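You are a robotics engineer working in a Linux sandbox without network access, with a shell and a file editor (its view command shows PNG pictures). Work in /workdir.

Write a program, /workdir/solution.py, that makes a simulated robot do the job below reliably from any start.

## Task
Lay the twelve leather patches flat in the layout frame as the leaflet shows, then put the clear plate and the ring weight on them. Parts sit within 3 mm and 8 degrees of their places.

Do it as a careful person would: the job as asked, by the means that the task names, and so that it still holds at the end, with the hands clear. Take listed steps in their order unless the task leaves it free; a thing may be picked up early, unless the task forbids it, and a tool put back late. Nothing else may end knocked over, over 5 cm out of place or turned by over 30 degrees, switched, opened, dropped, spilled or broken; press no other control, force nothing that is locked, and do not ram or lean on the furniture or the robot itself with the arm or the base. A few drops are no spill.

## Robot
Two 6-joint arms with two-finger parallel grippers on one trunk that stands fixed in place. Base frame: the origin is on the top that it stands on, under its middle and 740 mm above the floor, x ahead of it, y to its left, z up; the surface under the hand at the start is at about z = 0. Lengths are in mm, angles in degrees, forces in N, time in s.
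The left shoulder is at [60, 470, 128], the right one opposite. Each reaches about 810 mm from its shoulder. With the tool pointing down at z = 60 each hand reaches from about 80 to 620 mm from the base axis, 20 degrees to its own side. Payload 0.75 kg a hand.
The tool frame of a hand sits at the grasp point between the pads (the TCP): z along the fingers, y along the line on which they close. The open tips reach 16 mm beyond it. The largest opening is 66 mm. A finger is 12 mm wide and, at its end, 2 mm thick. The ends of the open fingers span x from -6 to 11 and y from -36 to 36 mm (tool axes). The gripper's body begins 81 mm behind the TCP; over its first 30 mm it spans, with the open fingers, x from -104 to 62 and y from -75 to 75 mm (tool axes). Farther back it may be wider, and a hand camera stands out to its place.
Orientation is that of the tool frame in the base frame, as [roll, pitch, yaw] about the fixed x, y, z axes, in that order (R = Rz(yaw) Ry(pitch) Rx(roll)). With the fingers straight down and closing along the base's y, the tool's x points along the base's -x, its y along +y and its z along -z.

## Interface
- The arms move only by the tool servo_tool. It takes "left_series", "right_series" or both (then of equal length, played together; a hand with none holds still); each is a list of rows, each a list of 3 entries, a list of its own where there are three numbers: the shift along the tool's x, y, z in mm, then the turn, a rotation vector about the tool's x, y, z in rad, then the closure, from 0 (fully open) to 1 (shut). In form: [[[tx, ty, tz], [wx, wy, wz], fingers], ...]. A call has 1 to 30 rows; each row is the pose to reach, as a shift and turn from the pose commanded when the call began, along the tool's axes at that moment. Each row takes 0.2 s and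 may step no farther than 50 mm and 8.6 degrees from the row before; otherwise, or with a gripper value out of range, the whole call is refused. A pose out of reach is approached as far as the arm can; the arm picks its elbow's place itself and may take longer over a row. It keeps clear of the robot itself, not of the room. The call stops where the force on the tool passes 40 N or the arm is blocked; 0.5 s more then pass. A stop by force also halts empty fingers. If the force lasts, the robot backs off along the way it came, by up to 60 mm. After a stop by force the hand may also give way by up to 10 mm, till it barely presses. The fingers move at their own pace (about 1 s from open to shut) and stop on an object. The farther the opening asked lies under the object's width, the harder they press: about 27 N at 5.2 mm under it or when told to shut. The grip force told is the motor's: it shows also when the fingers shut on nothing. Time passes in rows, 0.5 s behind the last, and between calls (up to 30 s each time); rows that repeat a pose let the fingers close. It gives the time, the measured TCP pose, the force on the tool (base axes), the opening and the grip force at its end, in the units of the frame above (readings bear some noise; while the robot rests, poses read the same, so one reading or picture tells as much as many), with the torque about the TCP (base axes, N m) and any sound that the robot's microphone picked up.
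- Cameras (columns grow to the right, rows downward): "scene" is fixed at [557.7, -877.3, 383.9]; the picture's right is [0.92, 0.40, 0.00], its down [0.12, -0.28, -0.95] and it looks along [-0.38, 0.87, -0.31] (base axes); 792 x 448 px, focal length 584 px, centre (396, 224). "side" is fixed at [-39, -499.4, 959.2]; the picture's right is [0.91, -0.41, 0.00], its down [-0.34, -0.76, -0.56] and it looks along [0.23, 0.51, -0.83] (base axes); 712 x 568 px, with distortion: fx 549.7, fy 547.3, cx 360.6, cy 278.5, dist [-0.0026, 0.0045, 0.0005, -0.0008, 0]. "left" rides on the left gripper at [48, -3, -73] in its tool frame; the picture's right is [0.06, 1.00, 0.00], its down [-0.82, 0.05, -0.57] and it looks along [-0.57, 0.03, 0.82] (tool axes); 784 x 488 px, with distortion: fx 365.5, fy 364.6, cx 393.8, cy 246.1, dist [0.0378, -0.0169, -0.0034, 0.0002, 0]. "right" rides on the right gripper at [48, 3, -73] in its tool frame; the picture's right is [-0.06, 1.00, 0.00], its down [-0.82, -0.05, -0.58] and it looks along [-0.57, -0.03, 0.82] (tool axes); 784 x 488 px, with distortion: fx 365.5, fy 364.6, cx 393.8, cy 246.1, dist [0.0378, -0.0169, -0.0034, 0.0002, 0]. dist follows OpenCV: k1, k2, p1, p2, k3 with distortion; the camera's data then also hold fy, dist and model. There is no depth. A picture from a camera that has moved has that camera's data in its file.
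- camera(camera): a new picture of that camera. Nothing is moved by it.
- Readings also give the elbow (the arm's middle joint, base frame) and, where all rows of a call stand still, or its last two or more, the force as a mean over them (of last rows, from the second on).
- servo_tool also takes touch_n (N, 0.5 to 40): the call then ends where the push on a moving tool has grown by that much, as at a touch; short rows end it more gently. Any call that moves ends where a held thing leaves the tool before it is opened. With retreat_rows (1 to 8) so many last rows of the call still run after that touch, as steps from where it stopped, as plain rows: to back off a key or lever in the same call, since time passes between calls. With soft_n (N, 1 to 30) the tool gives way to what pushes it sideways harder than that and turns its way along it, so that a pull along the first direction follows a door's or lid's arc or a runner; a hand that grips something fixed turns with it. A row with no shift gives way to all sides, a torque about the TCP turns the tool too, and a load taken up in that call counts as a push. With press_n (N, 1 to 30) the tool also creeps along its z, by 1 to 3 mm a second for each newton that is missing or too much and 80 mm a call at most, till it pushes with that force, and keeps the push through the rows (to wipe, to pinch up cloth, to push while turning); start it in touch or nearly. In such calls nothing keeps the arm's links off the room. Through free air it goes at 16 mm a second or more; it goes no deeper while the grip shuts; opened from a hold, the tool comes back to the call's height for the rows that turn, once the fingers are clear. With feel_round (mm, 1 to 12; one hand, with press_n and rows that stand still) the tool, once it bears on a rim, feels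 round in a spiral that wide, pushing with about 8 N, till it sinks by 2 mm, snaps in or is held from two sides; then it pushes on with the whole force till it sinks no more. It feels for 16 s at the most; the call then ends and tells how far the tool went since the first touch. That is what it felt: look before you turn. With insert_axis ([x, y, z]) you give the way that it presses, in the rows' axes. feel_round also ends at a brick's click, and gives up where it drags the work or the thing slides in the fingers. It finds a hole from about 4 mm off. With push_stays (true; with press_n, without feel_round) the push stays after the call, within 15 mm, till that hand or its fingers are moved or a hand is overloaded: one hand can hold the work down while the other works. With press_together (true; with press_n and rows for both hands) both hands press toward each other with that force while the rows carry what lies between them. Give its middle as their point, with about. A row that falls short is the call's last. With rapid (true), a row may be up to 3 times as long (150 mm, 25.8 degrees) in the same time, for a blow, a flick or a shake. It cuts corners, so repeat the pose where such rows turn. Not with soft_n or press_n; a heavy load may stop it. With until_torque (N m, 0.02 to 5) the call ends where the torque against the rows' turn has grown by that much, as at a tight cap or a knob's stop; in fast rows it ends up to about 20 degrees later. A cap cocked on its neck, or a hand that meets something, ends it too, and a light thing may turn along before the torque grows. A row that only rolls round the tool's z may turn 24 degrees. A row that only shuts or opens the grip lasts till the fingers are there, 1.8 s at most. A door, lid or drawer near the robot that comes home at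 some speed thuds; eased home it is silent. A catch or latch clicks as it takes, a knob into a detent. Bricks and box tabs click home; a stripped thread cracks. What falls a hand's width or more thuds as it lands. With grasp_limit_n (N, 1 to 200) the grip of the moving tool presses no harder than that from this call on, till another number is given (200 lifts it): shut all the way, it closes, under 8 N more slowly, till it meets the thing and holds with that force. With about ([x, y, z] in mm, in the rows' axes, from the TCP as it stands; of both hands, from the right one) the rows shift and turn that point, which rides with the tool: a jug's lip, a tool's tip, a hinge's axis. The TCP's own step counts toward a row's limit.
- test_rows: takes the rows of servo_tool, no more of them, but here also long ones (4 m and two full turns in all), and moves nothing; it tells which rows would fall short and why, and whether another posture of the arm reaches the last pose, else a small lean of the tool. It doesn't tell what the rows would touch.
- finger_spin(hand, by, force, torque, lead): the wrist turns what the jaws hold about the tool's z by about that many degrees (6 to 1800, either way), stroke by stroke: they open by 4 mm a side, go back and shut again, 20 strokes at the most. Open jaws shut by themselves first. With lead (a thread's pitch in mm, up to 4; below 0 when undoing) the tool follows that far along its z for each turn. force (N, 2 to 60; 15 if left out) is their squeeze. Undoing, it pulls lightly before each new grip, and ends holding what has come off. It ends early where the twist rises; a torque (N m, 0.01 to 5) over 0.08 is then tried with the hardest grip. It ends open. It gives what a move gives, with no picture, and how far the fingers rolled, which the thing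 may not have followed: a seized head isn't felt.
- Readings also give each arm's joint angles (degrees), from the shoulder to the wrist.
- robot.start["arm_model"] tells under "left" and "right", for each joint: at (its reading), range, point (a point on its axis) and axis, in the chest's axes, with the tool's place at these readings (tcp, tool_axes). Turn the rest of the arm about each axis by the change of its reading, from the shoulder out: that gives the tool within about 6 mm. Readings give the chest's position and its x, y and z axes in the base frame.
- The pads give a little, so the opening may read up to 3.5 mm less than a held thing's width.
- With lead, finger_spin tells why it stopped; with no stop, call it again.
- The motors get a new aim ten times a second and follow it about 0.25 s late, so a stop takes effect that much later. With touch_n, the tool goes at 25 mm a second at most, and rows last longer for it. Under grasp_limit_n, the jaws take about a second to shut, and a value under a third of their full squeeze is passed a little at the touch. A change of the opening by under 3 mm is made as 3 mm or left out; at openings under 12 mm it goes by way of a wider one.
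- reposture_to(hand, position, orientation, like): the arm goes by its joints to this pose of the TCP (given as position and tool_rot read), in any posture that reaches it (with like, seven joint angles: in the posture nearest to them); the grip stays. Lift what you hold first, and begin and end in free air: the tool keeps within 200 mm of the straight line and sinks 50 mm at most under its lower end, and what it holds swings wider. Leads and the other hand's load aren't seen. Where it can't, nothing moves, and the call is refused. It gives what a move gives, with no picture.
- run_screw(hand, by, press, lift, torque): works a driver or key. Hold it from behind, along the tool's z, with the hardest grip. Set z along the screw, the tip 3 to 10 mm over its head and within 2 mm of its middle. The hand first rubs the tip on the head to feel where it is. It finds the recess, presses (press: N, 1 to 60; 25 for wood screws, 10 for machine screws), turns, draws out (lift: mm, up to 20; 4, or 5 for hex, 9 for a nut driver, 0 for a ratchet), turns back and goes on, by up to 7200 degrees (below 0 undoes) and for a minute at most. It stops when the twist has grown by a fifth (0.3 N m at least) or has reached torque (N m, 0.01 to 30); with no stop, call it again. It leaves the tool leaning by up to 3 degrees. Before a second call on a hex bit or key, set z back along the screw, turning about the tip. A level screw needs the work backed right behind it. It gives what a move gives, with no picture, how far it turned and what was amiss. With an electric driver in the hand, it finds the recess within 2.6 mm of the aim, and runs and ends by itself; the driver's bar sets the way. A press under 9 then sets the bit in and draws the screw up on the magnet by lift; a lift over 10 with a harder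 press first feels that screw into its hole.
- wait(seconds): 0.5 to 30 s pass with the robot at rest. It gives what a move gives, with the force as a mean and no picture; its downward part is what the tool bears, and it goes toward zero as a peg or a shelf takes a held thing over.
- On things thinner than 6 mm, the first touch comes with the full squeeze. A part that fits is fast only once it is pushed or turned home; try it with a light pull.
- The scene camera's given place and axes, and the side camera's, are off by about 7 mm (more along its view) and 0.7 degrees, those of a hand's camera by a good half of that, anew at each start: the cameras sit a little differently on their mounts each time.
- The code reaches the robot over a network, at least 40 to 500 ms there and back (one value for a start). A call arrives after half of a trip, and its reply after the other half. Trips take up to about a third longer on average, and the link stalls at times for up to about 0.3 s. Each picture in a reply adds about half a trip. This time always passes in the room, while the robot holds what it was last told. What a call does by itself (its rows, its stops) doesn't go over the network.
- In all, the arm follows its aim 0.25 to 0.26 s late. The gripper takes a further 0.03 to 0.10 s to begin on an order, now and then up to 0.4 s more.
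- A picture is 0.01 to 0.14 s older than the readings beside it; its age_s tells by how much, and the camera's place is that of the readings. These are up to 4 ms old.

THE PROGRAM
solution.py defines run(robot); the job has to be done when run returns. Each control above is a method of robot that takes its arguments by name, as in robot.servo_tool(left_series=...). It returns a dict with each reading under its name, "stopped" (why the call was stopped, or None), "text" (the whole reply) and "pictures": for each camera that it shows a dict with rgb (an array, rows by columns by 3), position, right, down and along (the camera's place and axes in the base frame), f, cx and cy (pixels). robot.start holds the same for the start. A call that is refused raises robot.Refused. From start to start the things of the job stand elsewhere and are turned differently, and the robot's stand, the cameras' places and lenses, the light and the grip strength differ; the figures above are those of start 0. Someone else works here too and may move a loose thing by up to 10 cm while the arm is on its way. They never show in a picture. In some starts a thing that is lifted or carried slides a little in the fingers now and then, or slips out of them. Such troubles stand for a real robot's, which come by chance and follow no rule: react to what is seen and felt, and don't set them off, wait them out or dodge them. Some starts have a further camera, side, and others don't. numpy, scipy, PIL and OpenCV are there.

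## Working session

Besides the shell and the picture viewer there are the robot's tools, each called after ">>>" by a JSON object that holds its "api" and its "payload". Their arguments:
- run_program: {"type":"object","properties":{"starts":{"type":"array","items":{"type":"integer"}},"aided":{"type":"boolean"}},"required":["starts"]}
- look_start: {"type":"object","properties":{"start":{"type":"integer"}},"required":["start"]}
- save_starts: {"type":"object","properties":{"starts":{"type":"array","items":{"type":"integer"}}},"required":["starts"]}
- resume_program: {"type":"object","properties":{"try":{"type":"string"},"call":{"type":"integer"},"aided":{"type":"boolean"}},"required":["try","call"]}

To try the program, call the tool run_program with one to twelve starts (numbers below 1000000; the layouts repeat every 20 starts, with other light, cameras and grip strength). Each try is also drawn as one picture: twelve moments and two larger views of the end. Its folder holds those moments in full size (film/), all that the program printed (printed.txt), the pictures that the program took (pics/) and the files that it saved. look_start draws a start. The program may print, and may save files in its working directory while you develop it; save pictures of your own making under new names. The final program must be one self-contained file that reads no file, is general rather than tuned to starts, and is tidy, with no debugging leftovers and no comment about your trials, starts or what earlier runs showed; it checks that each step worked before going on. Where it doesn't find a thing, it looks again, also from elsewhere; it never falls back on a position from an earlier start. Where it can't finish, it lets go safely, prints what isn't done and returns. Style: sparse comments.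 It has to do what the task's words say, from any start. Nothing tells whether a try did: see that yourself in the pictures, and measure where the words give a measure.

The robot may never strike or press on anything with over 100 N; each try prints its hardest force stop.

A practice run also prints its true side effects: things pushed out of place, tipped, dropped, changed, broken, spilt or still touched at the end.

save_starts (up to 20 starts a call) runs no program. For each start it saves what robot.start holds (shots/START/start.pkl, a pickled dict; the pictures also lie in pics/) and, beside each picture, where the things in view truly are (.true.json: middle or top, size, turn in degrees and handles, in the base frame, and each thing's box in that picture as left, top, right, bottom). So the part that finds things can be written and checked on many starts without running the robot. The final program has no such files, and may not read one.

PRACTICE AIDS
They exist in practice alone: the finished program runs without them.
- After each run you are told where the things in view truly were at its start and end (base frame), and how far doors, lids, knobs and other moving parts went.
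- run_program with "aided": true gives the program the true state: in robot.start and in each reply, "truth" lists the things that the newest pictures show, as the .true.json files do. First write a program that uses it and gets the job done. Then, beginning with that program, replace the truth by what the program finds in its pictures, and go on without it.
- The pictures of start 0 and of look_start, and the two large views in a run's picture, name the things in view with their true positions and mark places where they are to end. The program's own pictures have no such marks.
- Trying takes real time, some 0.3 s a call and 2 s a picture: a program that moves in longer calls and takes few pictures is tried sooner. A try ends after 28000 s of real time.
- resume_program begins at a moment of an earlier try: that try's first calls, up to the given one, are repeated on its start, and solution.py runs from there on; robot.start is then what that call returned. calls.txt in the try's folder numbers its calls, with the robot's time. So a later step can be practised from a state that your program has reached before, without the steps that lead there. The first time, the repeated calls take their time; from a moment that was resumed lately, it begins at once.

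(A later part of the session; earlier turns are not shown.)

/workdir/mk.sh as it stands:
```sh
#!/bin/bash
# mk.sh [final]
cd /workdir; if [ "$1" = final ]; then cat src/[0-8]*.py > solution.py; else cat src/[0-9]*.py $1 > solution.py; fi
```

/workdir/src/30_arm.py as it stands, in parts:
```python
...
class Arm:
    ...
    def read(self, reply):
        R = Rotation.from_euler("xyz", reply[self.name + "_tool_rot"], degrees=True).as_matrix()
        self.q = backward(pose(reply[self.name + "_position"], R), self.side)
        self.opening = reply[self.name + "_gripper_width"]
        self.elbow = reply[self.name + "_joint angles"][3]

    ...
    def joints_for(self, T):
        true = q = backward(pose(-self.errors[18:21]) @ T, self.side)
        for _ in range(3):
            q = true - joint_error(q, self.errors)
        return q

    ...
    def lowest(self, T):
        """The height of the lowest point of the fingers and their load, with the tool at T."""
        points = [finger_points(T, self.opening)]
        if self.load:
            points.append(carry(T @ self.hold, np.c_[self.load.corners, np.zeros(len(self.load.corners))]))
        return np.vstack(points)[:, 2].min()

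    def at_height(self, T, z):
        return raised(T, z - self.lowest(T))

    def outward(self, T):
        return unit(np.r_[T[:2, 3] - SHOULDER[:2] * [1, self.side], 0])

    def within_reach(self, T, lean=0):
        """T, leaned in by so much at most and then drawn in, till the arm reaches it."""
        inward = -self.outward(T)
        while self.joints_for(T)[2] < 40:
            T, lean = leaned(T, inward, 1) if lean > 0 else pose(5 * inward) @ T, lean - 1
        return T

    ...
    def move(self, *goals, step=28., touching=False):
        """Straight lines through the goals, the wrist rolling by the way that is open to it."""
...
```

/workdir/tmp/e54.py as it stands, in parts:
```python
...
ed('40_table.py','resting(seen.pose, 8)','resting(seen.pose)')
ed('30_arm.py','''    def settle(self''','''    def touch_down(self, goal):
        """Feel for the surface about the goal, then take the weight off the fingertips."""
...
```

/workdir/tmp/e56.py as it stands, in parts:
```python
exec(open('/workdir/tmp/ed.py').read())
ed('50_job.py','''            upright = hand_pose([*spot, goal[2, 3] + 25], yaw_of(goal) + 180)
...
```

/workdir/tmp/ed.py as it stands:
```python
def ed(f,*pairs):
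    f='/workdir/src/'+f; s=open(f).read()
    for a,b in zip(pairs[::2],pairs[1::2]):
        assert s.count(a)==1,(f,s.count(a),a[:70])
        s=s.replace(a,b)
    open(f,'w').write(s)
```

>>> {"api": "run_program", "payload": {"starts": [158,159,160]}}

```text
start 158: the program ran to its end; ended at 417 s after 304 calls; force stops 0; side effects: none; picture: runs/055_start158/film.png
truly, at the start (base frame, mm): layout frame middle [316.0, 6.0, 19.0], turned -89.0 degrees; leather patch middle [229.0, -303.0, 19.0], turned -82.0 degrees; leather patch middle [242.0, 232.0, 19.0], turned -106.0 degrees; leather patch middle [300.0, -304.0, 19.0], turned -85.0 degrees; leather patch middle [326.0, 315.0, 19.0], turned -100.0 degrees; leather patch middle [300.0, -217.0, 19.0], turned -76.0 degrees; leather patch middle [252.0, 406.0, 19.0], turned -103.0 degrees; leather patch middle [304.0, -389.0, 19.0], turned -86.0 degrees; leather patch middle [320.0, 230.0, 19.0], turned -83.0 degrees; leather patch middle [327.0, 401.0, 19.0], turned -108.0 degrees; leather patch middle [229.0, -218.0, 19.0], turned -83.0 degrees; leather patch middle [226.0, -389.0, 19.0], turned -94.0 degrees; leather patch middle [245.0, 322.0, 19.0], turned -84.0 degrees; pressing plate middle [448.0, 307.0, 51.0], turned -94.0 degrees; ring weight middle [475.0, -106.0, 16.0], turned -145.0 degrees; patch board middle [344.0, -304.0, 9.0], turned -90.0 degrees
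truly, at the end (base frame, mm): layout frame middle [316.0, 6.0, 19.0], turned -89.0 degrees; leather patch middle [269.0, 82.0, 18.0], turned -89.0 degrees; leather patch middle [312.0, 84.0, 18.0], turned -89.0 degrees; leather patch middle [357.0, 87.0, 18.0], turned -89.0 degrees; leather patch middle [275.0, 32.0, 18.0], turned -88.0 degrees; leather patch middle [319.0, 32.0, 18.0], turned -89.0 degrees; leather patch middle [361.0, 34.0, 18.0], turned -88.0 degrees; leather patch middle [270.0, -22.0, 18.0], turned -89.0 degrees; leather patch middle [310.0, -20.0, 18.0], turned -89.0 degrees; leather patch middle [138.0, -51.0, 2.0], turned -90.0 degrees; leather patch middle [229.0, -218.0, 19.0], turned -83.0 degrees; leather patch middle [226.0, -389.0, 19.0], turned -94.0 degrees; leather patch middle [245.0, 322.0, 19.0], turned -84.0 degrees; pressing plate middle [448.0, 307.0, 51.0], turned -94.0 degrees; ring weight middle [475.0, -106.0, 16.0], turned -145.0 degrees; patch board middle [366.0, 313.0, 11.0], turned -94.0 degrees
stopped: the left arm cannot reach [358. -17. 109.]
not done: black patch of column 3, black patch of column 4, grey patch of column 4, red patch of column 4, clear plate, ring weight

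start 159: the program ran to its end; ended at 779 s after 475 calls; force stops 0; side effects: none; picture: runs/055_start159/film.png
truly, at the start (base frame, mm): layout frame middle [298.0, 41.0, 19.0], turned -90.0 degrees; leather patch middle [227.0, -234.0, 19.0], turned -82.0 degrees; leather patch middle [247.0, 263.0, 19.0], turned -102.0 degrees; leather patch middle [298.0, -235.0, 19.0], turned -85.0 degrees; leather patch middle [325.0, 351.0, 19.0], turned -96.0 degrees; leather patch middle [299.0, -148.0, 19.0], turned -76.0 degrees; leather patch middle [245.0, 438.0, 19.0], turned -99.0 degrees; leather patch middle [302.0, -320.0, 19.0], turned -86.0 degrees; leather patch middle [324.0, 267.0, 19.0], turned -79.0 degrees; leather patch middle [320.0, 438.0, 19.0], turned -104.0 degrees; leather patch middle [228.0, -149.0, 19.0], turned -83.0 degrees; leather patch middle [223.0, -320.0, 19.0], turned -94.0 degrees; leather patch middle [244.0, 353.0, 19.0], turned -80.0 degrees; pressing plate middle [447.0, 352.0, 51.0], turned -90.0 degrees; ring weight middle [427.0, -301.0, 25.0], turned 61.0 degrees; patch board middle [365.0, 352.0, 11.0], turned -90.0 degrees
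truly, at the end (base frame, mm): layout frame middle [298.0, 41.0, 19.0], turned -90.0 degrees; leather patch middle [254.0, 117.0, 18.0], turned -91.0 degrees; leather patch middle [297.0, 119.0, 18.0], turned -91.0 degrees; leather patch middle [341.0, 121.0, 18.0], turned -91.0 degrees; leather patch middle [258.0, 67.0, 18.0], turned -89.0 degrees; leather patch middle [302.0, 66.0, 18.0], turned -89.0 degrees; leather patch middle [346.0, 67.0, 18.0], turned -91.0 degrees; leather patch middle [252.0, 14.0, 18.0], turned -91.0 degrees; leather patch middle [292.0, 14.0, 18.0], turned -90.0 degrees; leather patch middle [336.0, 13.0, 18.0], turned -90.0 degrees; leather patch middle [255.0, -39.0, 18.0], turned -91.0 degrees; leather patch middle [300.0, -38.0, 18.0], turned -91.0 degrees; leather patch middle [342.0, -37.0, 18.0], turned -89.0 degrees; pressing plate middle [298.0, 42.0, 51.0], turned -90.0 degrees; ring weight middle [297.0, 43.0, 42.0], turned 92.0 degrees; patch board middle [365.0, 352.0, 11.0], turned -90.0 degrees
done

start 160: the program ran to its end; ended at 652 s after 529 calls; force stops 0; side effects: none; picture: runs/055_start160/film.png
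truly, at the start (base frame, mm): layout frame middle [256.0, -7.0, 19.0], turned -89.0 degrees; leather patch middle [201.0, -317.0, 19.0], turned -79.0 degrees; leather patch middle [195.0, 213.0, 19.0], turned -104.0 degrees; leather patch middle [272.0, -314.0, 19.0], turned -82.0 degrees; leather patch middle [276.0, 299.0, 19.0], turned -98.0 degrees; leather patch middle [268.0, -226.0, 19.0], turned -73.0 degrees; leather patch middle [198.0, 387.0, 19.0], turned -101.0 degrees; leather patch middle [280.0, -398.0, 19.0], turned -83.0 degrees; leather patch middle [273.0, 215.0, 19.0], turned -81.0 degrees; leather patch middle [273.0, 386.0, 19.0], turned -106.0 degrees; leather patch middle [196.0, -231.0, 19.0], turned -80.0 degrees; leather patch middle [202.0, -402.0, 19.0], turned -91.0 degrees; leather patch middle [195.0, 303.0, 19.0], turned -82.0 degrees; pressing plate middle [398.0, 296.0, 51.0], turned -92.0 degrees; ring weight middle [424.0, 11.0, 16.0], turned 12.0 degrees; patch board middle [316.0, 299.0, 11.0], turned -92.0 degrees
truly, at the end (base frame, mm): layout frame middle [256.0, -7.0, 19.0], turned -89.0 degrees; leather patch middle [210.0, 67.0, 18.0], turned -89.0 degrees; leather patch middle [252.0, 72.0, 18.0], turned -90.0 degrees; leather patch middle [296.0, 74.0, 18.0], turned -89.0 degrees; leather patch middle [216.0, 18.0, 18.0], turned -88.0 degrees; leather patch middle [259.0, 18.0, 18.0], turned -89.0 degrees; leather patch middle [303.0, 20.0, 18.0], turned -88.0 degrees; leather patch middle [210.0, -36.0, 18.0], turned -90.0 degrees; leather patch middle [251.0, -35.0, 18.0], turned -88.0 degrees; leather patch middle [295.0, -34.0, 18.0], turned -89.0 degrees; leather patch middle [215.0, -88.0, 18.0], turned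 -87.0 degrees; leather patch middle [260.0, -86.0, 18.0], turned -89.0 degrees; leather patch middle [303.0, -83.0, 18.0], turned -88.0 degrees; pressing plate middle [256.0, -8.0, 51.0], turned -89.0 degrees; ring weight middle [257.0, -10.0, 42.0], turned -21.0 degrees; patch board middle [316.0, -312.0, 9.0], turned -87.0 degrees
done
```

```bash
cd /workdir && cat src/40_table.py && ./mk.sh
```

```text
# ---------------------------------------------------------------- getting about and finding things

CARRY_Z, POST_CLEAR_Z = 55., 94.
NARROW, WIDE = (10, 4, 3), (28, 14, 6, 4, 3)
PARK = (250., 390., 140.)
NEARBY = [(20, 0), (90, 0), (-50, 0), (20, 90), (20, -90), (-100, 0), (-50, 90), (-50, -90)]
TOUR = [(x, y) for y in (-60, -220, 300, 100, -370, 420) for x in (440, 360, 290, 220, 140, 60)]


def clearance(points, obstacles, margin):
    """How far the points stay above the table, and above the obstacles widened by the margin."""
    ground = np.max([top * (room_inside(corners, points[:, :2]) > -margin) for corners, top in obstacles], 0)
    return (points[:, 2] - ground).min()


def headroom(T, obstacles):
    return clearance(carry(T, BODY), obstacles, 12)


class Table:
    """The arms, and what is known of the things on the table."""

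    def __init__(self, robot):
        self.robot = robot
        self.patches = [Patch(column, row) for column in range(4) for row in range(3)]
        self.frame, self.plate, self.ring = Frame(self.patches), Plate(), Ring()
        self.parts = [*self.patches, self.plate, self.ring]
        self.estimate = Estimate([self.frame, *self.parts])
        self.arms = [Arm(robot, name, self.estimate) for name in ("right", "left")]
        self.pedestals, self.bad_spots = [], []

    def place_of(self, thing):
        if thing.rest is not None:
            return self.frame.pose @ thing.rest
        return None if thing.lost else thing.pose

    def obstacles(self, but=None):
        """The footprint and top height of everything that is known to stand about."""
        blocks = [(circle(PEDESTAL_RADIUS, 8, p), PEDESTAL_Z) for p in self.pedestals]
        blocks += [(p + BOARD_MARGIN * box(-1, 1, -1, 1), BOARD_Z) for p in self.pedestals]
        for thing in (self.frame, *self.parts):
            T = self.place_of(thing)
            if thing is not but and T is not None:
                blocks += [(footprint(T, corners), T[2, 3] + top) for corners, top in thing.blocks()]
        return blocks

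    def clear_height(self, arm, a, b):
        way = np.linspace(a[:2, 3], b[:2, 3], 30)
        reach = 75 + (norm(arm.load.corners, axis=1).max() if arm.load else 0)
        near = [top for corners, top in self.obstacles() if room_inside(corners, way).max() > -reach]
        return max(CARRY_Z, max(near, default=0) + 13)

    def travel(self, arm, goal):
        """Up, across above all that stands in the way, and down."""
        here = arm.tool
        z = self.clear_height(arm, here, goal)
        if arm.lowest(here) < z - 6:
            arm.move(arm.at_height(here, z), step=14.)
        if arm.lowest(goal) < z - 3:
            arm.move(arm.at_height(goal, z))
        arm.move(goal, step=14. if arm.lowest(goal) < z - 3 else 28.)

    def withdraw(self, arm):
        """Draw an empty hand straight up, and open it."""
        if arm.lowest(arm.tool) < CARRY_Z - 6:
            arm.move(arm.at_height(arm.tool, self.clear_height(arm, arm.tool, arm.tool)), step=12.)
        arm.grip(FULL_OPENING)

    def park(self, arm):
        if arm.tool[1, 3] * arm.side < PARK[1] - 30 or arm.lowest(arm.tool) < CARRY_Z + 30:
            self.travel(arm, hand_pose(np.multiply(PARK, [1, arm.side, 1])))

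    def use(self, arm):
        for other in self.arms:
            if other is not arm:
                self.park(other)

    def has_room(self, arm, T):
        if norm(T[:2, 3]) > 190:
            return True
        self.use(arm)
        return arm.clears_trunk(T)

    def look(self, arm):
        """A picture with the arm's load blanked out, once its place in the fingers is measured anew."""
        view = arm.look()
        if not arm.load:
            return view
        seen = best_fit(view, arm.load, arm.tool @ arm.hold, (spread(1, 1, arm.load.sway, 2), NARROW),
                        (spread(4, 4, 8, 10), WIDE))
        if not seen:
            raise Unseen("the %s is not seen in the hand" % arm.load.name)
        arm.hold = inv(arm.tool) @ seen.pose
        return view.without(arm.load, seen.pose)

    def look_down(self, arm, x, y):
        """A wide view. It is taken from lower down far out on the right, where the tray hangs."""
        self.use(arm)
        self.travel(arm, arm.within_reach(hand_pose([x, y, 105 if x > 340 and y < -120 else 150], 0, -12)))
        return self.look(arm)

    def accept(self, view, thing, seen):
        """Learn from a sighting. Gives the thing's pose as this picture shows it."""
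        local = inv(view.camera) @ seen.pose
        self.estimate.learn(view.arm, thing, seen)
        return view.camera @ local

    def sight(self, view, thing):
        """Follow a thing from where it should be; if it is not about there, it is lost."""
        doubt, moved = self.estimate.expect(view.arm, thing)[1], spread(6, 0, 0, 4)
        upset = moved if thing is self.frame else spread(6, 5, 6, 4)
        seen = best_fit(view, thing, thing.pose, (doubt, NARROW), (doubt + moved, WIDE), (doubt + upset, WIDE))
        if not seen:
            thing.lost = True
            raise Trouble("the %s is not where it was" % thing.name)
        if self.estimate.surprises(view.arm, thing, seen):
            self.estimate.loosen(thing, upset)
        return self.accept(view, thing, seen)

    def detect(self, view, thing, centre, z=None, taken=()):
        """The best sighting of a thing round the centre, but not at the taken poses.

        Without z it may lie higher or lower, and tilted.
        """
        view = view.in_glare()
        doubts, reaches = [spread(3, 2, .5, 4)], (6, 3, 3)
        if z is None:
            doubts, reaches = [spread(8, 8, 4, 4), spread(8, 8, 15, 10)], (12, 6, 4, 3)
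        if thing is self.plate:
            guesses = search_plate(view, thing, centre, 180)
        elif z is None:
            guesses = search(view, thing, thing.usual_z, centre, 180, (.92, .96, 1, 1.04, 1.08))
        else:
            guesses = search(view, thing, z, centre, 180, (1,))
        guesses = [T for T in guesses if all(norm(view.project(T[:3, 3]) - view.project(P[:3, 3])) > 16 for P in taken)]
        trials = [track(view, thing, T @ P, doubt, reaches) for T, P, doubt in product(guesses, thing.postures, doubts)]
        trials = [seen for seen in trials if seen and seen.beats(*thing.to_find) and thing.plausible(view, seen.pose)]
        return max(trials, key=Sighting.merit, default=None)

    def adopt(self, view, thing, seen, z=None):
        """Take a thing that was found anew into the estimate."""
        if seen.face_down != thing.face_down:
            thing.turn_over()
        if thing.pose is None or thing is not self.frame or self.estimate.surprises(view.arm, thing, seen):
            if z is None:
                self.estimate.put(thing, resting(seen.pose), spread(50, 8, 4, 20))
            else:
                self.estimate.put(thing, level([*seen.pose[:2, 3], z], yaw_of(seen.pose)), spread(50, .2, .05, 20))
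        thing.lost = False
        self.accept(view, thing, seen)
        if z is None:
            self.estimate.loosen(thing, spread(1, 2, 2, 1))

    def spot(self, view, thing, centre):
        """Look for a thing anywhere but where other patches are known to lie."""
        others = [self.place_of(p) for p in self.patches if p is not thing and thing in self.patches]
        finds = [self.detect(view, face, centre, taken=[T for T in others if T is not None]) for face in thing.faces()]
        seen = max(filter(None, finds), key=Sighting.merit, default=None)
        if seen:
            self.adopt(view, thing, seen, 0. if thing is self.frame else None)
        return bool(seen)

    def loose_patches(self):
        return [p for p in self.patches if p.rest is None and all(arm.load is not p for arm in self.arms)]

    def identify(self, view, patch):
        """Some patches are nearly alike, or nearly the same when turned. A close view tells them apart."""
        rivals, fits = [(p, face) for p in self.loose_patches() if p.colour == patch.colour for face in p.faces()], []
        for (rival, face), yaw in product(rivals, (0, 90, 180, 270)):
            seen = best_fit(view, face, patch.pose @ level([0, 0, 0], yaw), (spread(4, 3, 5, 8), WIDE))
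            if seen and seen.beats(*rival.to_find) and rival.plausible(view, seen.pose):
                as_thought = face is patch and yaw == 0
                fits.append((seen.merit() + .05 * as_thought, as_thought, rival, seen))
        _, as_thought, rival, seen = max(fits, key=lambda fit: fit[0], default=(0, True, patch, None))
        if not as_thought:
            patch.lost = True
            self.adopt(view, rival, seen)
            raise Trouble("the %s was mistaken" % patch.name)

    def scan(self, view, centre):
        """Tell which patch is on each pedestal in view: the one whose shape matches best."""
        places = [self.place_of(p)[:2, 3] for p in self.patches if p.rest is not None]
        trials = [(self.detect(view, p, centre, PEDESTAL_Z), p) for p in self.loose_patches()]
        for seen, patch in sorted([t for t in trials if t[0]], key=lambda t: -t[0].agree):
            here = seen.pose[:2, 3]
            if seen.beats(.88, .75) and all(norm(here - p) > 20 for p in places):
                places.append(here)
                if patch.lost or norm(here - patch.pose[:2, 3]) > 20:
                    patch.stray |= seen.pose[2, 3] < PEDESTAL_Z - 4
                    self.adopt(view, patch, seen, None if patch.stray else PEDESTAL_Z)
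                    if not patch.stray:
                        self.pedestals.append(patch.pose[:2, 3])

    def find(self, thing):
        """Look for a thing round its last place, then all over the table."""
        thing.stray = True
        nearby = [] if thing.pose is None else thing.pose[:2, 3] + NEARBY
        for x, y in [*nearby, *TOUR, *np.add(TOUR, [30, 55])]:
            view = self.look_down(self.arms[int(y > 0)], max(x, 60 if abs(y) < 250 else 130), y)
            if thing in self.patches and abs(y) > 120:
                self.scan(view, (x, y))
            if not thing.lost or self.spot(view, thing, (x, y)):
                return
        raise Missing("the %s is not to be found" % thing.name)

    def wake(self, arm):
        if arm.elbow < STRAIGHT + 15:
            arm.fold()
        arm.go_to(arm.aim)
        arm.mount = find_mount(self.robot.start["pictures"][arm.name], arm)

    def circle_frame(self, arm):
        """Find the frame, and view it from two more sides. Gives the place from where it was found."""
        for x, y in ((300, 20), (380, 20), (220, 20), (300, 130), (300, -90)):
            view = self.look_down(arm, x, y)
            arm.wood = view.wood()
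            if self.spot(view, self.frame, (x, y)):
                break
        else:
            raise Missing("the %s arm does not see the layout frame" % arm.name)
        for place, yaw in (((0, 0, 75), 0), ((0, 110 * arm.side, 90), -50 * arm.side)):
            self.travel(arm, arm.within_reach(hand_pose(carry(self.frame.pose, place), yaw)))
            self.sight(self.look(arm), self.frame)
        return x, y

    def calibrate(self):
        """The frame tells how both arms truly stand. The first view is repeated, to show that it stayed put."""
        self.estimate.forget()
        places = [self.circle_frame(arm) for arm in self.arms]
        before = self.frame.pose
        after = self.sight(self.look_down(self.arms[0], *places[0]), self.frame)
        if abs(shift_between(before, after)).max() > 3:
            raise Trouble("the layout frame has been moved")

    def survey(self, arm):
        """Find the parts on this arm's side."""
        middle = 300 * arm.side + 33
        for y in middle + arm.side * np.array([-88, 0, 88]):
            self.scan(self.look_down(arm, 220, y), (260, y))
        for x in (350, 440):
            view = self.look_down(arm, x, middle)
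            for thing in (self.plate, self.ring):
                if thing.lost:
                    self.spot(view, thing, (x, middle))
```

>>> {"api": "run_program", "payload": {"starts": [158]}}

```text
start 158: the program ran to its end; ended at 739 s after 562 calls; force stops 0; side effects: none; picture: runs/056_start158/film.png
truly, at the start (base frame, mm): layout frame middle [316.0, 6.0, 19.0], turned -89.0 degrees; leather patch middle [229.0, -303.0, 19.0], turned -82.0 degrees; leather patch middle [242.0, 232.0, 19.0], turned -106.0 degrees; leather patch middle [300.0, -304.0, 19.0], turned -85.0 degrees; leather patch middle [326.0, 315.0, 19.0], turned -100.0 degrees; leather patch middle [300.0, -217.0, 19.0], turned -76.0 degrees; leather patch middle [252.0, 406.0, 19.0], turned -103.0 degrees; leather patch middle [304.0, -389.0, 19.0], turned -86.0 degrees; leather patch middle [320.0, 230.0, 19.0], turned -83.0 degrees; leather patch middle [327.0, 401.0, 19.0], turned -108.0 degrees; leather patch middle [229.0, -218.0, 19.0], turned -83.0 degrees; leather patch middle [226.0, -389.0, 19.0], turned -94.0 degrees; leather patch middle [245.0, 322.0, 19.0], turned -84.0 degrees; pressing plate middle [448.0, 307.0, 51.0], turned -94.0 degrees; ring weight middle [475.0, -106.0, 16.0], turned -145.0 degrees; patch board middle [344.0, -304.0, 9.0], turned -90.0 degrees
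truly, at the end (base frame, mm): layout frame middle [316.0, 6.0, 19.0], turned -89.0 degrees; leather patch middle [270.0, 80.0, 18.0], turned -89.0 degrees; leather patch middle [312.0, 85.0, 18.0], turned -89.0 degrees; leather patch middle [356.0, 87.0, 18.0], turned -88.0 degrees; leather patch middle [274.0, 31.0, 18.0], turned -88.0 degrees; leather patch middle [319.0, 32.0, 18.0], turned -89.0 degrees; leather patch middle [362.0, 34.0, 18.0], turned -89.0 degrees; leather patch middle [269.0, -22.0, 18.0], turned -90.0 degrees; leather patch middle [311.0, -21.0, 18.0], turned -88.0 degrees; leather patch middle [354.0, -21.0, 18.0], turned -90.0 degrees; leather patch middle [275.0, -75.0, 18.0], turned -88.0 degrees; leather patch middle [319.0, -73.0, 18.0], turned -89.0 degrees; leather patch middle [361.0, -71.0, 18.0], turned -89.0 degrees; pressing plate middle [315.0, 7.0, 51.0], turned -89.0 degrees; ring weight middle [315.0, 8.0, 42.0], turned -126.0 degrees; patch board middle [366.0, 313.0, 11.0], turned -94.0 degrees
done
cpu 50 s {'STAGED': 0, 'again': 2, ' nudge': 3, ' flip': 0}
```

```bash
cd /workdir && cat tmp/d.sh; tmp/d.sh 056_start158 "again|cannot" | head -20; diff <(sed -n '/def clear_height/,/def withdraw/p' tmp/bak/src_046/40_table.py) <(sed -n '/def clear_height/,/def withdraw/p' src/40_table.py); tail -30 runs/055_start158/calls.txt | cut -c1-160
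```

```text
#!/bin/bash
# d.sh run [regex]: condensed log
grep -E "${2:-STEP|plan |^  [a-z]|call|descend|grip|REST|!!|identify}" /workdir/runs/$1*/dbg.txt | sed -E 's/ patch of column /_/; s/layout frame/frame/; s/ +/ /g; s/share/sh/; s/shift//; s/agree //' | cut -c1-130
!! again (call 134): the brown_1 is not where it was
!! again (call 500): the left hand met something on its way down
275 374.5 s servo_tool
276 374.7 s camera
277 379.0 s servo_tool
278 379.2 s camera
279 381.2 s servo_tool
280 381.4 s camera
281 382.5 s servo_tool
282 383.4 s servo_tool
283 385.5 s servo_tool
284 387.0 s servo_tool
285 388.4 s servo_tool
286 389.7 s servo_tool
287 390.9 s wait
288 392.2 s wait
289 393.4 s wait
290 394.6 s wait
291 395.9 s wait
292 397.1 s wait
293 398.3 s wait
294 399.6 s wait
295 399.8 s test_rows
296 404.2 s servo_tool
297 405.3 s servo_tool
298 406.4 s servo_tool
299 407.5 s servo_tool
300 408.5 s servo_tool
301 409.4 s servo_tool
302 410.7 s servo_tool
303 412.4 s servo_tool
304 416.6 s servo_tool
```

```bash
cd /workdir && cat src/10_things.py
```

```text
# ---------------------------------------------------------------- the things, as edge models

class Outline:
    """Edge points of a thing, each with the foot of the wall under it and that wall's facing.

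    brighter is 1 or -1 where the side that the wall faces is known to be the brighter or darker one.
    clear marks edges of clear plastic, which show by their tint alone.
    """

    def __init__(self, rows):
        rows = np.concatenate(rows)
        self.top, self.foot, self.along, self.facing = (rows[:, i:i + 3] for i in (0, 3, 6, 9))
        self.brighter, self.clear = rows[:, 12], rows[:, 13] > 0


def wall(a, b, top, foot, gap=3., skip=3., slope=0., brighter=0, clear=False):
    """Outline rows of a straight wall from a to b that faces to the right of that way."""
    a, b = np.asarray(a, float), np.asarray(b, float)
    length, along = norm(b - a), unit(b - a)
    facing = np.array([along[1], -along[0]])
    steps = np.linspace(skip, length - skip, max(2, int((length - 2 * skip) / gap) + 1))
    return np.array([[*p, top, *(p + slope * facing), foot, *along, 0, *facing, 0, brighter, clear]
                     for p in a + steps[:, None] * along])


def circle(radius, count, centre=(0, 0)):
    angles = np.arange(count) * 2 * np.pi / count
    return centre + radius * np.c_[np.cos(angles), np.sin(angles)]


def hoop(radius, z, count=20, outward=1):
    """Outline rows of a round edge."""
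    return np.array([[*p, z, *p, z, -y, x, 0, x, y, 0, 0, 0] for p, (x, y) in zip(circle(radius, count), circle(outward, count))])


def sides(corners):
    return list(zip(corners, np.roll(corners, -1, axis=0)))


def box(x0, x1, y0, y1):
    return np.array([[x0, y0], [x1, y0], [x1, y1], [x0, y1]], float)


def inset(corners, by):
    """The counter-clockwise polygon with each side moved inward by its own amount."""
    normals = np.array([unit(b - a)[::-1] * [-1, 1] for a, b in sides(corners)])
    offsets = (normals * corners).sum(1) + by
    return np.array([np.linalg.solve(normals[[i - 1, i]], offsets[[i - 1, i]]) for i in range(len(corners))])


def room_inside(polygon, points):
    """How far each point lies inside a counter-clockwise convex polygon; below 0 when outside."""
    return np.min([(points - a) @ (unit(b - a)[::-1] * [-1, 1]) for a, b in sides(polygon)], 0)


class Thing:
    """pose is where it was last seen, lost whether it has to be looked for, rest its place once laid in the frame.

    A part is carried lift above its seat, and lined up with its lowest point poise above it, offset by aim.
    to_follow and to_find are the least agreement and share of a sighting. An edge beside a wrong colour counts
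    by off_colour; sway is how far the thing usually tilts in the fingers. postures are the ways in which it may
    lie where a search has found it. A stray thing is one that was not where it belongs.
    """
    colour, heavy, postures = None, False, [np.eye(4)]
    smear, faint, probes, off_colour, sway = 2., .1, 28, .25, .3
    to_follow, to_find = (.62, .5), (.7, .65)
    pose = rest = slot = None
    aim = np.eye(4)
    lost, stray, face_down, misfits = True, False, False, 0

    def faces(self):
        return [self]

    def outline(self, eye):
        return self.edges

    def hull(self):
        return np.array([[*c, z] for c in self.corners for z in (0, self.height)])

    def blocks(self):
        return [(self.corners, self.height)]

    def plausible(self, view, T):
        return True


# The frame's x runs from its FRONT label to its back, its y to the left.
FRAME_HALF = (85., 125.)
WELL_HALF = (68., 106.2)
RIM_Z, FLOOR_Z = 18.4, 16.
RIB_TOP, RIB_SLOPE = .62, .51
PATCH_THICK = 4.5
BOARD_Z, BOARD_MARGIN, PEDESTAL_Z, PEDESTAL_RADIUS = 9., 47., 17., 13.
LONG_RIBS = [(45.73, 60.26), (4.28, -7.36), (-58.28, -48.82)]
CROSS_RIBS = [[(-20.94, -32.05), (17.70, 29.60)], [(-25.40, -11.08), (33.05, 25.73)],
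              [(-23.89, -33.11), (23.82, 7.54)], [(-27.80, -15.94), (21.57, 31.59)]]
CROSS_SPANS = [(55, 105), (0, 55), (-55, 0), (-105, -55)]
COLOURS = [("black", "grey", "brown"), ("red", "black", "grey"), ("brown", "red", "black"), ("black", "grey", "red")]
RIB_GAP, RIM_GAP, PATCH_BEVEL = 1.8, 2.9, .5
# Grips on a patch: the hand's pitch, its play, and what the grip costs.
GRIPS = [(0, 14, 0), (0, 4, 20), (-8, 14, 16), (-16, 14, 32), (-24, 14, 48), (16, 14, 70)]
FLIP_GRIPS = [(-35, 14, -200), (-28, 14, -130)]
PIN_Y, PIN_TOP, PIN_ROOM = 115.8, 37., 14.5
PLATE_THICK, BAR_Z = 5.5, 21.
POST_RADIUS, POST_TOP = 9., 60.
POST_HEAD = [(POST_RADIUS, 57.), (5.9, POST_TOP)]
RING_RADIUS, BORE_RADIUS, RING_HEIGHT, RING_BEVEL = 27., 10.1, 32., 2.


def cell_corners(column, row):
    """Rib middles and rim faces round a cell, counter-clockwise, and which of its sides are ribs."""
    def line(a, b):
        return np.cross([*a, 1.], [*b, 1.])
    x, y = WELL_HALF
    lengthwise = [line((-70, a), (70, b)) for a, b in [(y, y), *LONG_RIBS, (-y, -y)]]
    y0, y1 = CROSS_SPANS[column]
    crosswise = [line((a, y0), (b, y1)) for a, b in [(-x, -x), *CROSS_RIBS[column], (x, x)]]
    lines = [lengthwise[column + 1], crosswise[row + 1], lengthwise[column], crosswise[row]]
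    corners = np.array([np.cross(lines[i - 1], lines[i]) for i in range(4)])
    return corners[:, :2] / corners[:, 2:], np.array([column < 3, row < 2, column > 0, row > 0])


class Patch(Thing):
    """Its origin is the middle of its underside. Both faces look alike: face down, only its outline is mirrored."""
    height, usual_z, yaws, likely = PATCH_THICK, BOARD_Z, range(0, 360, 6), 1.3
    to_follow, to_find = (.66, .5), (.82, .65)
    lift, poise, squeeze = 39., 6., 12
    postures = [level([0, 0, 0], yaw) for yaw in (0, 180)]

    def __init__(self, column, row):
        shade = COLOURS[column][row]
        self.name = "%s patch of column %d" % (shade, column + 1)
        self.colour = "neutral" if shade in ("black", "grey") else shade
        self.lightness = {"black": (0, .53), "grey": (.44, 9)}.get(shade, (0, 9))
        cell, self.ribbed = cell_corners(column, row)
        self.cell = inset(cell, RIB_TOP * self.ribbed)
        corners = inset(cell, np.where(self.ribbed, RIB_GAP, RIM_GAP))
        moments = cv2.moments(corners.astype(np.float32))
        middle = np.array([moments["m10"], moments["m01"]]) / moments["m00"]
        to_rim = sum(unit(b - a)[::-1] * [1, -1] * (not rib) for (a, b), rib in zip(sides(cell), self.ribbed))
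        self.seats, self.aim = [pose([*middle, FLOOR_Z])], pose([*.3 * to_rim, 0])
        self.set_shape(corners - middle)

    def set_shape(self, corners):
        self.corners = corners
        self.edges = Outline([wall(a, b, self.height - PATCH_BEVEL, 0, gap=2.5) for a, b in sides(corners)])
        self.grips, self.flip_grips = ([*self.grips_at(2, kinds), *self.grips_at(3, kinds)] for kinds in (GRIPS, FLIP_GRIPS))

    def turn_over(self):
        self.face_down = not self.face_down
        self.set_shape(self.corners[::-1] * [-1, 1])

    def faces(self):
        if not self.stray:
            return [self]
        other = copy(self)
        other.turn_over()
        return [self, other]

    def grips_at(self, edge, kinds):
        """Grips with one pad flat on this edge and the other on the edge opposite, clear of the frame's pins."""
        (a, b), (c, d) = sides(self.corners)[edge], sides(self.corners)[edge - 2]
        near, far = unit(b - a)[::-1] * [1, -1], unit(d - c)[::-1] * [1, -1]
        wedge = np.arccos(-near @ far) / RAD
        middle, along, centre = self.seats[0][:2, 3], unit(b - a), np.zeros(2)
        pin = [0, np.copysign(PIN_Y, middle[1])] - middle
        if norm(pin) < 50 and abs(pin @ along) < PIN_ROOM:
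            centre = along * (pin @ along - np.copysign(PIN_ROOM, pin @ along))
        ends = centre + np.outer([(a - centre) @ near, (c - centre) @ far / (near @ far)], near)
        width = norm(ends[0] - ends[1]) + 5 * np.tan(wedge * RAD)
        for sign in (1, -1):
            yaw = np.arctan2(-sign * near[0], sign * near[1]) / RAD
            cost = wedge + 4 * max(width - 56, 0) + abs(yaw) / 8
            for pitch, play, extra in kinds:
                yield Grip(cost + extra, hand_pose([*ends.mean(0), -.8], yaw, pitch), width, play)

    def plausible(self, view, T):
        """Whether what is seen at T is as light as this patch, and at a height where it could lie."""
        px = view.project(carry(T, np.c_[np.vstack([self.corners * .6, self.corners * .2]), [self.height] * 8]))
        light = np.median(sample(view.rgb, px[None])[0, view.shows(px), 1]) if view.shows(px).any() else -1
        return self.lightness[0] < light < self.lightness[1] and -4.5 < T[2, 3] < 32

    def room(self, rest):
        return room_inside(self.cell, footprint(rest, self.corners))

    def lies_well(self, rest):
        return self.room(rest).min() > -.55 and norm((rest - self.seats[0])[:2, 3]) < 2.2


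class Frame(Thing):
    name = "layout frame"
    height, usual_z, yaws, likely = RIM_Z, 0., range(-45, 46, 3), .5
    probes, to_follow, to_find = 180, (.62, .05), (.7, .2)
    corners = box(-FRAME_HALF[0], FRAME_HALF[0], -FRAME_HALF[1], FRAME_HALF[1])

    def __init__(self, patches):
        self.patches = patches
        self.rim = [wall(a, b, RIM_Z, RIM_Z, gap=4) for a, b in sides(self.corners)]
        self.rim += [wall(a, b, RIM_Z, RIM_Z, skip=2) for a, b in sides(box(-82.6, -70.5, -30, 30))]
        self.empty = [[wall(b, a, RIM_Z, FLOOR_Z, skip=5, slope=RIB_SLOPE * rib, brighter=int(rib))
                       for (a, b), rib in zip(sides(p.cell), p.ribbed)] for p in patches]
        self.filled = [[wall(b, a, RIM_Z, RIM_Z, brighter=-1) for (a, b), rib in zip(sides(p.cell), p.ribbed) if not rib]
                       for p in patches]

    def outline(self, eye):
        """The rim and the walls of the cells, as far as no patch lies against them."""
        rows = list(self.rim)
        for patch, empty, filled in zip(self.patches, self.empty, self.filled):
            rows += empty if patch.rest is None else filled
        return Outline(rows)

    def blocks(self):
        return super().blocks() + [(circle(8, 8, (0, y)), PIN_TOP) for y in (-PIN_Y, PIN_Y)]


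def round_grips(z, width, pitch_cost, yaw_cost):
    return [Grip(pitch_cost * pitch + yaw_cost * abs(np.sin(yaw * RAD)), hand_pose([0, 0, z], yaw, pitch, 14), width, 24)
            for yaw in range(0, 360, 15) for pitch in (0, 8, 16, 24, 30)]


class PostHead(Thing):
    rows = [hoop(radius, z) for radius, z in POST_HEAD]
    edges = Outline(rows)


class Plate(Thing):
    """Its origin is the middle of its underside, its y runs through the two holes. It is held by its post."""
    name, heavy = "clear plate", True
    height, usual_z = PLATE_THICK, BAR_Z
    smear, faint, to_follow, to_find = 4., .13, (.62, .12), (.7, .35)
    lift, poise, squeeze = 36., 21., 200
    corners = box(-70, 70, -125, 125)
    seats = [level([0, 0, FLOOR_Z + PATCH_THICK], yaw) for yaw in (0, 180)]

    def __init__(self):
        rows = [wall(a, b, self.height, 0, gap=5, brighter=-1, clear=True) for a, b in sides(self.corners)]
        self.edges = Outline(rows + PostHead.rows)
        self.grips = round_grips(45, 2 * POST_RADIUS, 1.5, 30)

    def hull(self):
        return np.array([[*p, z] for p in circle(POST_RADIUS, 12) for z in (self.height, POST_TOP)])

    def blocks(self):
        return super().blocks() + [(circle(POST_RADIUS, 8), POST_TOP)]

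    def plausible(self, view, T):
        head = track(view, PostHead(), T, spread(1, 1, 1, 1), (3, 3))
        return head and head.agree > .7 and -6 < T[2, 3] < 45

    def lies_well(self, rest):
        holes = carry(rest, [[0, -PIN_Y, 0], [0, PIN_Y, 0]])
        return abs(abs(holes) - [0, PIN_Y, FLOOR_Z + PATCH_THICK]).max() < 2.5 and tilt_of(rest) < 2


class Ring(Thing):
    """Its seats are given from the plate."""
    name, colour, heavy = "ring weight", "blue", True
    height, usual_z, yaws, likely = RING_HEIGHT, BOARD_Z / 2, (0,), .9
    off_colour, sway, to_follow, to_find = .8, 3., (.6, .3), (.75, .45)
    lift, poise, squeeze = 66., 60., 200
    corners = circle(RING_RADIUS, 16)
    seats = [level([0, 0, PLATE_THICK], yaw) for yaw in range(0, 360, 15)]
    postures = [np.eye(4)] + [level([0, 0, RING_RADIUS], yaw) @ pose([-RING_HEIGHT / 2, 0, 0], turn([0, 90, 0]))
                              for yaw in range(0, 360, 30)]

    def __init__(self):
        self.grips = round_grips(19, 2 * RING_RADIUS, 1, 0)

    def outline(self, eye):
        """The bore, and the silhouette: the far half of the upper rim, the near half of the lower one, the flanks."""
        rows = [hoop(BORE_RADIUS, self.height, outward=-1)] if eye[2] > 2 * self.height else []
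        for z, up in ((self.height, 1), (0, -1)):
            wide, narrow = hoop(RING_RADIUS, z - up * RING_BEVEL, 48), hoop(RING_RADIUS - RING_BEVEL, z, 48)
            to_eye = up * np.sign(eye[2] - z) * (eye - wide[:, :3])
            outward = (to_eye * wide[:, 9:12]).sum(1)
            steep = abs(to_eye[:, 2]) > abs(outward)
            rows.append(np.where(steep[:, None], wide, narrow)[outward < 0])
        if norm(eye[:2]) > 2 * abs(eye[2]) + RING_RADIUS:
            flanks = np.arctan2(eye[1], eye[0]) + np.arccos(RING_RADIUS / norm(eye[:2])) * np.array([-1, 1])
            rows.append([[*[RING_RADIUS * x, RING_RADIUS * y, z] * 2, 0, 0, 1, x, y, 0, 0, 0]
                         for x, y in zip(np.cos(flanks), np.sin(flanks)) for z in range(4, 29, 3)])
        return Outline(rows)

    def lies_well(self, rest):
        return norm(rest[:2, 3]) < 4 and abs(rest[2, 3] - FLOOR_Z - PATCH_THICK - PLATE_THICK) < 4
```

```bash
cd /workdir && cat > tmp/e57.py <<'EOF'
exec(open('/workdir/tmp/ed.py').read())
ed('30_arm.py',
'''    def within_reach(self, T, lean=0):
        """T, leaned in by so much at most and then drawn in, till the arm reaches it."""
        inward = -self.outward(T)
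        while self.joints_for(T)[2] < 40:''',
'''    def within_reach(self, T, lean=0, bend=40):
        """T, leaned in by so much at most and then drawn in, till the arm reaches it with its elbow bent."""
        inward = -self.outward(T)
        while self.joints_for(T)[2] < bend:''')
ed('40_table.py',
'''            arm.move(arm.at_height(here, z), step=14.)
        if arm.lowest(goal) < z - 3:
            arm.move(arm.at_height(goal, z))''',
'''            arm.move(arm.within_reach(arm.at_height(here, z), bend=30), step=14.)
        if arm.lowest(goal) < z - 3:
            arm.move(arm.within_reach(arm.at_height(goal, z), bend=30))''')
EOF
python tmp/e57.py; tmp/d.sh 053_start150 "STEP.*plate|again|STAGED|set_d|thread|let_go" | tail -42; cat tmp/chaos2.py
```

```text
!! again (call 359): the grip on the grey_2 is 0 mm wide
!! again (call 515): the red_4 is not where it was
 set_down left
!! again (call 562): the red_4 is not where it was
STEP clear plate call 614 t 768.7
!! STAGED clear plate off by [ 18. -39. 0.] call 614
!! again (call 616): the clear plate is not where it was
STEP clear plate call 618 t 776.4
STEP clear plate call 620 t 778.2
STEP clear plate call 634 t 792.8
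!! STAGED early drop cle e [399. 212. 54.] call 635
!! again (call 637): the held thing left the tool
STEP clear plate call 638 t 798.2
!! again (call 639): left arm: stopped in row 7 (left hand): the held thing left the tool; the commanded pose is now the measured 
STEP clear plate call 641 t 803.7
STEP clear plate call 645 t 807.1
STEP clear plate call 658 t 822.0
 thread left 
!! again (call 674): the left hand met something on its way down
STEP clear plate call 675 t 834.5
 thread left 
!! again (call 686): the left hand met something on its way down
STEP clear plate call 687 t 843.4
 thread left 
!! again (call 703): the left hand met something on its way down
STEP clear plate call 704 t 855.6
 thread left 
!! again (call 714): the left hand met something on its way down
STEP clear plate call 715 t 863.5
 thread left 
!! again (call 734): the left hand met something on its way down
STEP clear plate call 735 t 878.4
 thread left 
!! again (call 748): the left hand met something on its way down
STEP clear plate call 749 t 888.9
 thread left 
!! again (call 763): the left hand met something on its way down
STEP clear plate call 764 t 900.1
 thread left 
!! again (call 777): the left hand met something on its way down
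 let_go left
 set_down left

# ======== staged troubles (practice only)
_rng = []
_done = set()
P_DROP, P_FRAME, P_PART, P_EARLY = dict(patch=.08, heavy=.15), dict(patch=.03, heavy=.2), dict(patch=.03, heavy=.2), dict(patch=.4, heavy=.85)
def _chance(job, what, part, P):
    if not _rng: _rng.append(np.random.default_rng(int(abs(job.robot.start['right_position'][0] * 1000 + job.robot.start['left_position'][1] * 10))))
    if (what, part.name) in _done: return False
    _done.add((what, part.name))
    return _rng[0].random() < P['heavy' if part.heavy else 'patch']
def _off(lo, hi):
    a = _rng[0].uniform(0, 2 * np.pi); return _rng[0].uniform(lo, hi) * np.array([np.cos(a), np.sin(a), 0])
def _c_deliver(job, arm):
    if _chance(job, 'early', arm.load, P_EARLY):
        way = unit((job.frame.pose - arm.tool)[:3, 3] * [1, 1, 0]) * _rng[0].uniform(0, 1) ** 1.5 * 170
        job.use(arm); job.travel(arm, pose(way) @ arm.tool)
        D('!! STAGED early drop', arm.load.name[:3], arm.load.name[-1], (arm.tool @ arm.hold)[:3, 3].round(), 'call', job.robot.n)
        arm.grip(arm.opening + 12); arm.grip(0)
        raise Trouble('the held thing left the tool')
    if _chance(job, 'frame', arm.load, P_FRAME):
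        o = _off(15, 100); D('!! STAGED frame off by', o.round(), 'with', arm.load.name, 'call', job.robot.n)
        job.frame.pose = shifted(job.frame.pose, np.r_[o, 0, 0, _rng[0].uniform(-8, 8)])
def _c_fetch(job, part):
    if _chance(job, 'part', part, P_PART):
        o = _off(15, 100); D('!! STAGED', part.name, 'off by', o.round(), 'call', job.robot.n)
        part.pose = shifted(part.pose, np.r_[o, 0, 0, _rng[0].uniform(-15, 15)])
def _c_line(job, arm, seat):
    part = arm.load
    if _chance(job, 'drop', part, P_DROP):
        o = _off(0, 90); o[1] = abs(o[1]) * arm.side
        arm.move(arm.within_reach(pose(o) @ arm.tool))
        D('!! STAGED drop', part.name, 'at', (arm.tool @ arm.hold)[:3, 3].round(), 'call', job.robot.n)
        arm.grip(arm.opening + 12); arm.grip(0)
        raise Trouble('the held thing left the tool')
_wrap(Job, 'deliver', before=_c_deliver); _wrap(Job, 'fetch', before=_c_fetch); _wrap(Job, 'line_up', before=_c_line)
```

```bash
cd /workdir && cat src/90_debug.py; cat tmp/res.py; cat tmp/fl.py
```

```text
# ================= debug wrapper
import pickle, traceback, sys, types, os, io, time
np.set_printoptions(precision=2, suppress=True, linewidth=200)
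_run = run
RESUME = None
_out = io.StringIO()
def D(*a): print(*a, file=_out)
_print = print
def print(*a, **k):
    _print(*a, **k)
    if 'file' not in k: _print('!!', *a, file=_out)
class _Log:
    def __init__(s, robot):
        s.r, s.start, s.Refused, s.log, s.n, s.t = robot, robot.start, robot.Refused, [], 0, 0
        s.log.append(('start', None, s.strip(robot.start)))
    def strip(s, d):
        d = dict(d); d['pictures'] = {k: {a: b for a, b in v.items() if a != 'rgb'} for k, v in d.get('pictures', {}).items()}; d.pop('text', None)
        return d
    def __getattr__(s, name):
        def f(**kw):
            d = getattr(s.r, name)(**kw); s.n += 1; s.log.append((name, kw, s.strip(d))); s.t = d.get('t', s.t)
            if name == 'camera': D('      [pic %d %s]' % (s.n, kw['camera']))
            elif d.get('stopped'): D('      [call %d] %s' % (s.n, d['stopped']))
            if d.get('sound') or 'thud' in d.get('text', ''): D('      [call %d] sound' % s.n, d.get('sound'))
            return d
        return f
class _P(pickle.Pickler):
    def persistent_id(s, o):
        if isinstance(o, _Log): return 'robot'
        if isinstance(o, type) and globals().get(o.__name__) is o and o.__module__ == __name__: return o.__name__
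def _load(path, robot=None):
    class U(pickle.Unpickler):
        def persistent_load(s, k): return robot if k == 'robot' else globals()[k]
    return U(open(path, 'rb')).load()
def _wrap(cls, name, before=None, after=None):
    f = getattr(cls, name)
    def g(self, *a, **k):
        n = self.robot.n
        if before: before(self, *a, **k)
        r = f(self, *a, **k)
        if after: after(self, r, n, *a, **k)
        return r
    setattr(cls, name, g)
def _p6(T): return shift_between(pose(), T)
def _after_settle(self, ok, n, goal, *a, **k):
    p = pose(k.get('point', TIPS)); D('      settle', ok, self.robot.n - n, shift_between(self.tool @ p, goal @ p))
_wrap(Arm, 'settle', after=_after_settle)
_wrap(Arm, 'descend', after=lambda s, r, n, goal, slack: D('      descend', s.robot.n - n, shift_between(s.tool, goal)))
_wrap(Arm, 'touch_down', after=lambda s, r, n, goal: D('      touched', s.robot.n - n, shift_between(s.tool, goal), [l[2].get(s.name + '_contact_force') for l in s.robot.log[-2:]]))
_wrap(Arm, 'grip', after=lambda s, r, n, o, **k: D('      grip', round(o, 1), '->', s.opening))
def _ck(self, part):
    D('STEP', part.name, 'call', self.robot.n, 't', self.robot.t); _P(open('ck_%d.pkl' % self.robot.n, 'wb')).dump(self)
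_wrap(Job, 'step', before=_ck)
for _n in ('fetch', 'deliver', 'set_down', 'check', 'nudge', 'find', 'thread', 'review', 'calibrate', 'survey', 'let_go', 'topple', 'flip'):
    _wrap(Job, _n, before=lambda s, *a, _n=_n: D('  ' + _n, *[getattr(x, 'name', '') for x in a]))
_wrap(Job, 'plan', after=lambda s, r, n, p: D('    plan', r[0].name, 'cost %.0f width %.1f play %.0f tilt %.0f yaw %.0f' % (r[1].cost, r[1].width, r[1].play, 180 - tilt_of(r[1].tool), yaw_of(r[1].tool @ pose(R=DOWN))), 'at', _p6(p.pose)))
_wrap(Job, 'line_up', after=lambda s, r, n, arm, seat: D('    lined up', shift_between(r @ arm.hold, arm.tool @ arm.hold)))
_wrap(Job, 'survey', after=lambda s, r, n, arm: D('    found', [(t.name[:9], t.pose[:3, 3].round().tolist()) for t in [s.frame] + s.parts if not t.lost]))
_wrap(Job, 'accept', after=lambda s, r, n, v, t, seen: D('      ->', t.name, _p6(t.pose), 'seen-est', shift_between(t.pose, r)))
_said = {}
def _rec(self, trouble):
    k = str(trouble); _said[k] = _said.get(k, 0) + 1
    D('!! again (call %d):' % self.robot.n, k[:150])
_wrap(Job, 'recover', before=_rec)
_track, _views = track, []
PostHead.name = "post head"
def track(view, thing, guess, doubt, reaches=(12, 4, 3)):
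    r = _track(view, thing, guess, doubt, reaches)
    who = sys._getframe(1).f_code.co_name
    if who == 'best_fit': who = sys._getframe(2).f_code.co_name
    n = view.arm.robot.n
    if who not in ('detect', '<listcomp>', 'identify', 'plausible') or (r and r.agree > .78):
        D('      %s %s:' % (who, thing.name), r and 'agree %.2f share %.2f shift %s' % (r.agree, r.share, shift_between(guess, r.pose) if who not in ('detect', '<listcomp>') else _p6(r.pose).round()))
    if who not in ('detect', '<listcomp>', 'identify', 'plausible'):
        _views.append(dict(n=n, who=who, name=thing.name, guess=guess, doubt=doubt, reaches=reaches, cam=view.camera, tool=view.arm.tool, wood=view.arm.wood, mount=view.arm.mount, opening=view.arm.opening,
                           arm=view.arm.name, seen=r and (r.pose, r.agree, r.share, r.debug[0].astype(np.float32), r.debug[1].astype(np.float32))))
    return r
_L = []
def _truth(thing):
    tr = _L[0].log[-1][2].get('truth')
    if not tr: return ''
    tr = tr.get('things', tr) if isinstance(tr, dict) else tr
    key = 'leather' if isinstance(thing, Patch) else thing.name.split()[-1]
    t = min((t for t in tr if key in t['name']), key=lambda t: norm(np.array(t['centre'][:2]) - thing.pose[:2, 3]), default=None)
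    return t and 'TRUTH tilt %s z %s' % (t['tilt'], t['foot_top_z'])
for _c in (Patch, Plate, Ring):
    def _lw(self, rest, f=_c.lies_well):
        ok = f(self, rest); D('    REST', self.name, ok, shift_between(self.seats[0], rest), self.room(rest).min().round(2) if hasattr(self, 'room') else '', _truth(self)); return ok
    _c.lies_well = _lw
def run(robot):
    L = _Log(robot); _L[:] = [L]; t0 = time.process_time()
    try:
        if RESUME and not robot.start.get('t') == 0:
            path = RESUME if isinstance(RESUME, str) else RESUME[min(RESUME, key=lambda t: abs(t - robot.start['t']))]
            job = _load(path, L); L.n = int(path.split('ck_')[1][:-4]); L.log += [('skip', None, {})] * L.n
            Job.__new__ = lambda cls, *a: job; Job.__init__ = lambda s, r: None
            Job.wake = Job.calibrate = Job.survey = lambda s, *a: None
        _run(L)
    except Exception: traceback.print_exc(file=sys.stdout); traceback.print_exc(file=_out)
    finally:
        pickle.dump(L.log, open('log.pkl', 'wb')); pickle.dump(_views, open('views.pkl', 'wb')); open('dbg.txt', 'w').write(_out.getvalue())
        _print('cpu %.0f s' % (time.process_time() - t0), {k: _out.getvalue().count(k) for k in ('STAGED', 'again', ' nudge', ' flip')})
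# res.py run:call ... [+extra.py] -> builds solution.py that resumes from whichever matches
import sys,glob,os,re
M={}; extra=''
for a in sys.argv[1:]:
    if a[0]=='+': extra=open(a[1:]).read(); continue
    r,c=a.split(':'); d=glob.glob('/workdir/runs/'+r+'*')[0]; assert os.path.exists(d+'/ck_%s.pkl'%c)
    t=float([l for l in open(d+'/calls.txt') if l.split()[0]==c][0].split()[1]); assert all(abs(t-u)>2 for u in M); M[t]=d+'/ck_%s.pkl'%c
open('/workdir/tmp/e_res.py','w').write('RESUME=%r\n'%M+extra); os.system('/workdir/mk.sh tmp/e_res.py'); print(M)

# stop after the part in trouble has been laid
_bring = Job.bring
def _b(self, part):
    todo = part.rest is None
    _bring(self, part)
    if todo: raise Missing('practice ends')
Job.bring = _b
_find = Job.find
def _tp(arm, what):
    d = arm.robot.camera(camera=arm.name); tip = arm.tool[:3, 3]
    D('!! FLIP', what, _p6(arm.tool @ pose(R=DOWN)).round(), [(t['centre'], t['tilt'], t['foot_top_z']) for t in d['truth'] if 'leather' in t['name'] and norm(t['centre'][:2] - tip[:2]) < 90])
_g = Arm.grip
def _grip(self, o, **k):
    f = sys._getframe(1).f_code.co_name == 'flip'
    if f: _tp(self, 'before')
    _g(self, o, **k)
    if f: _tp(self, 'after')
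Arm.grip = _grip
_st = Job.step; _n = [0]
def _s(self, part):
    _n[0] += 1
    if _n[0] > 12: raise Missing('enough')
    _st(self, part)
Job.step = _s
```

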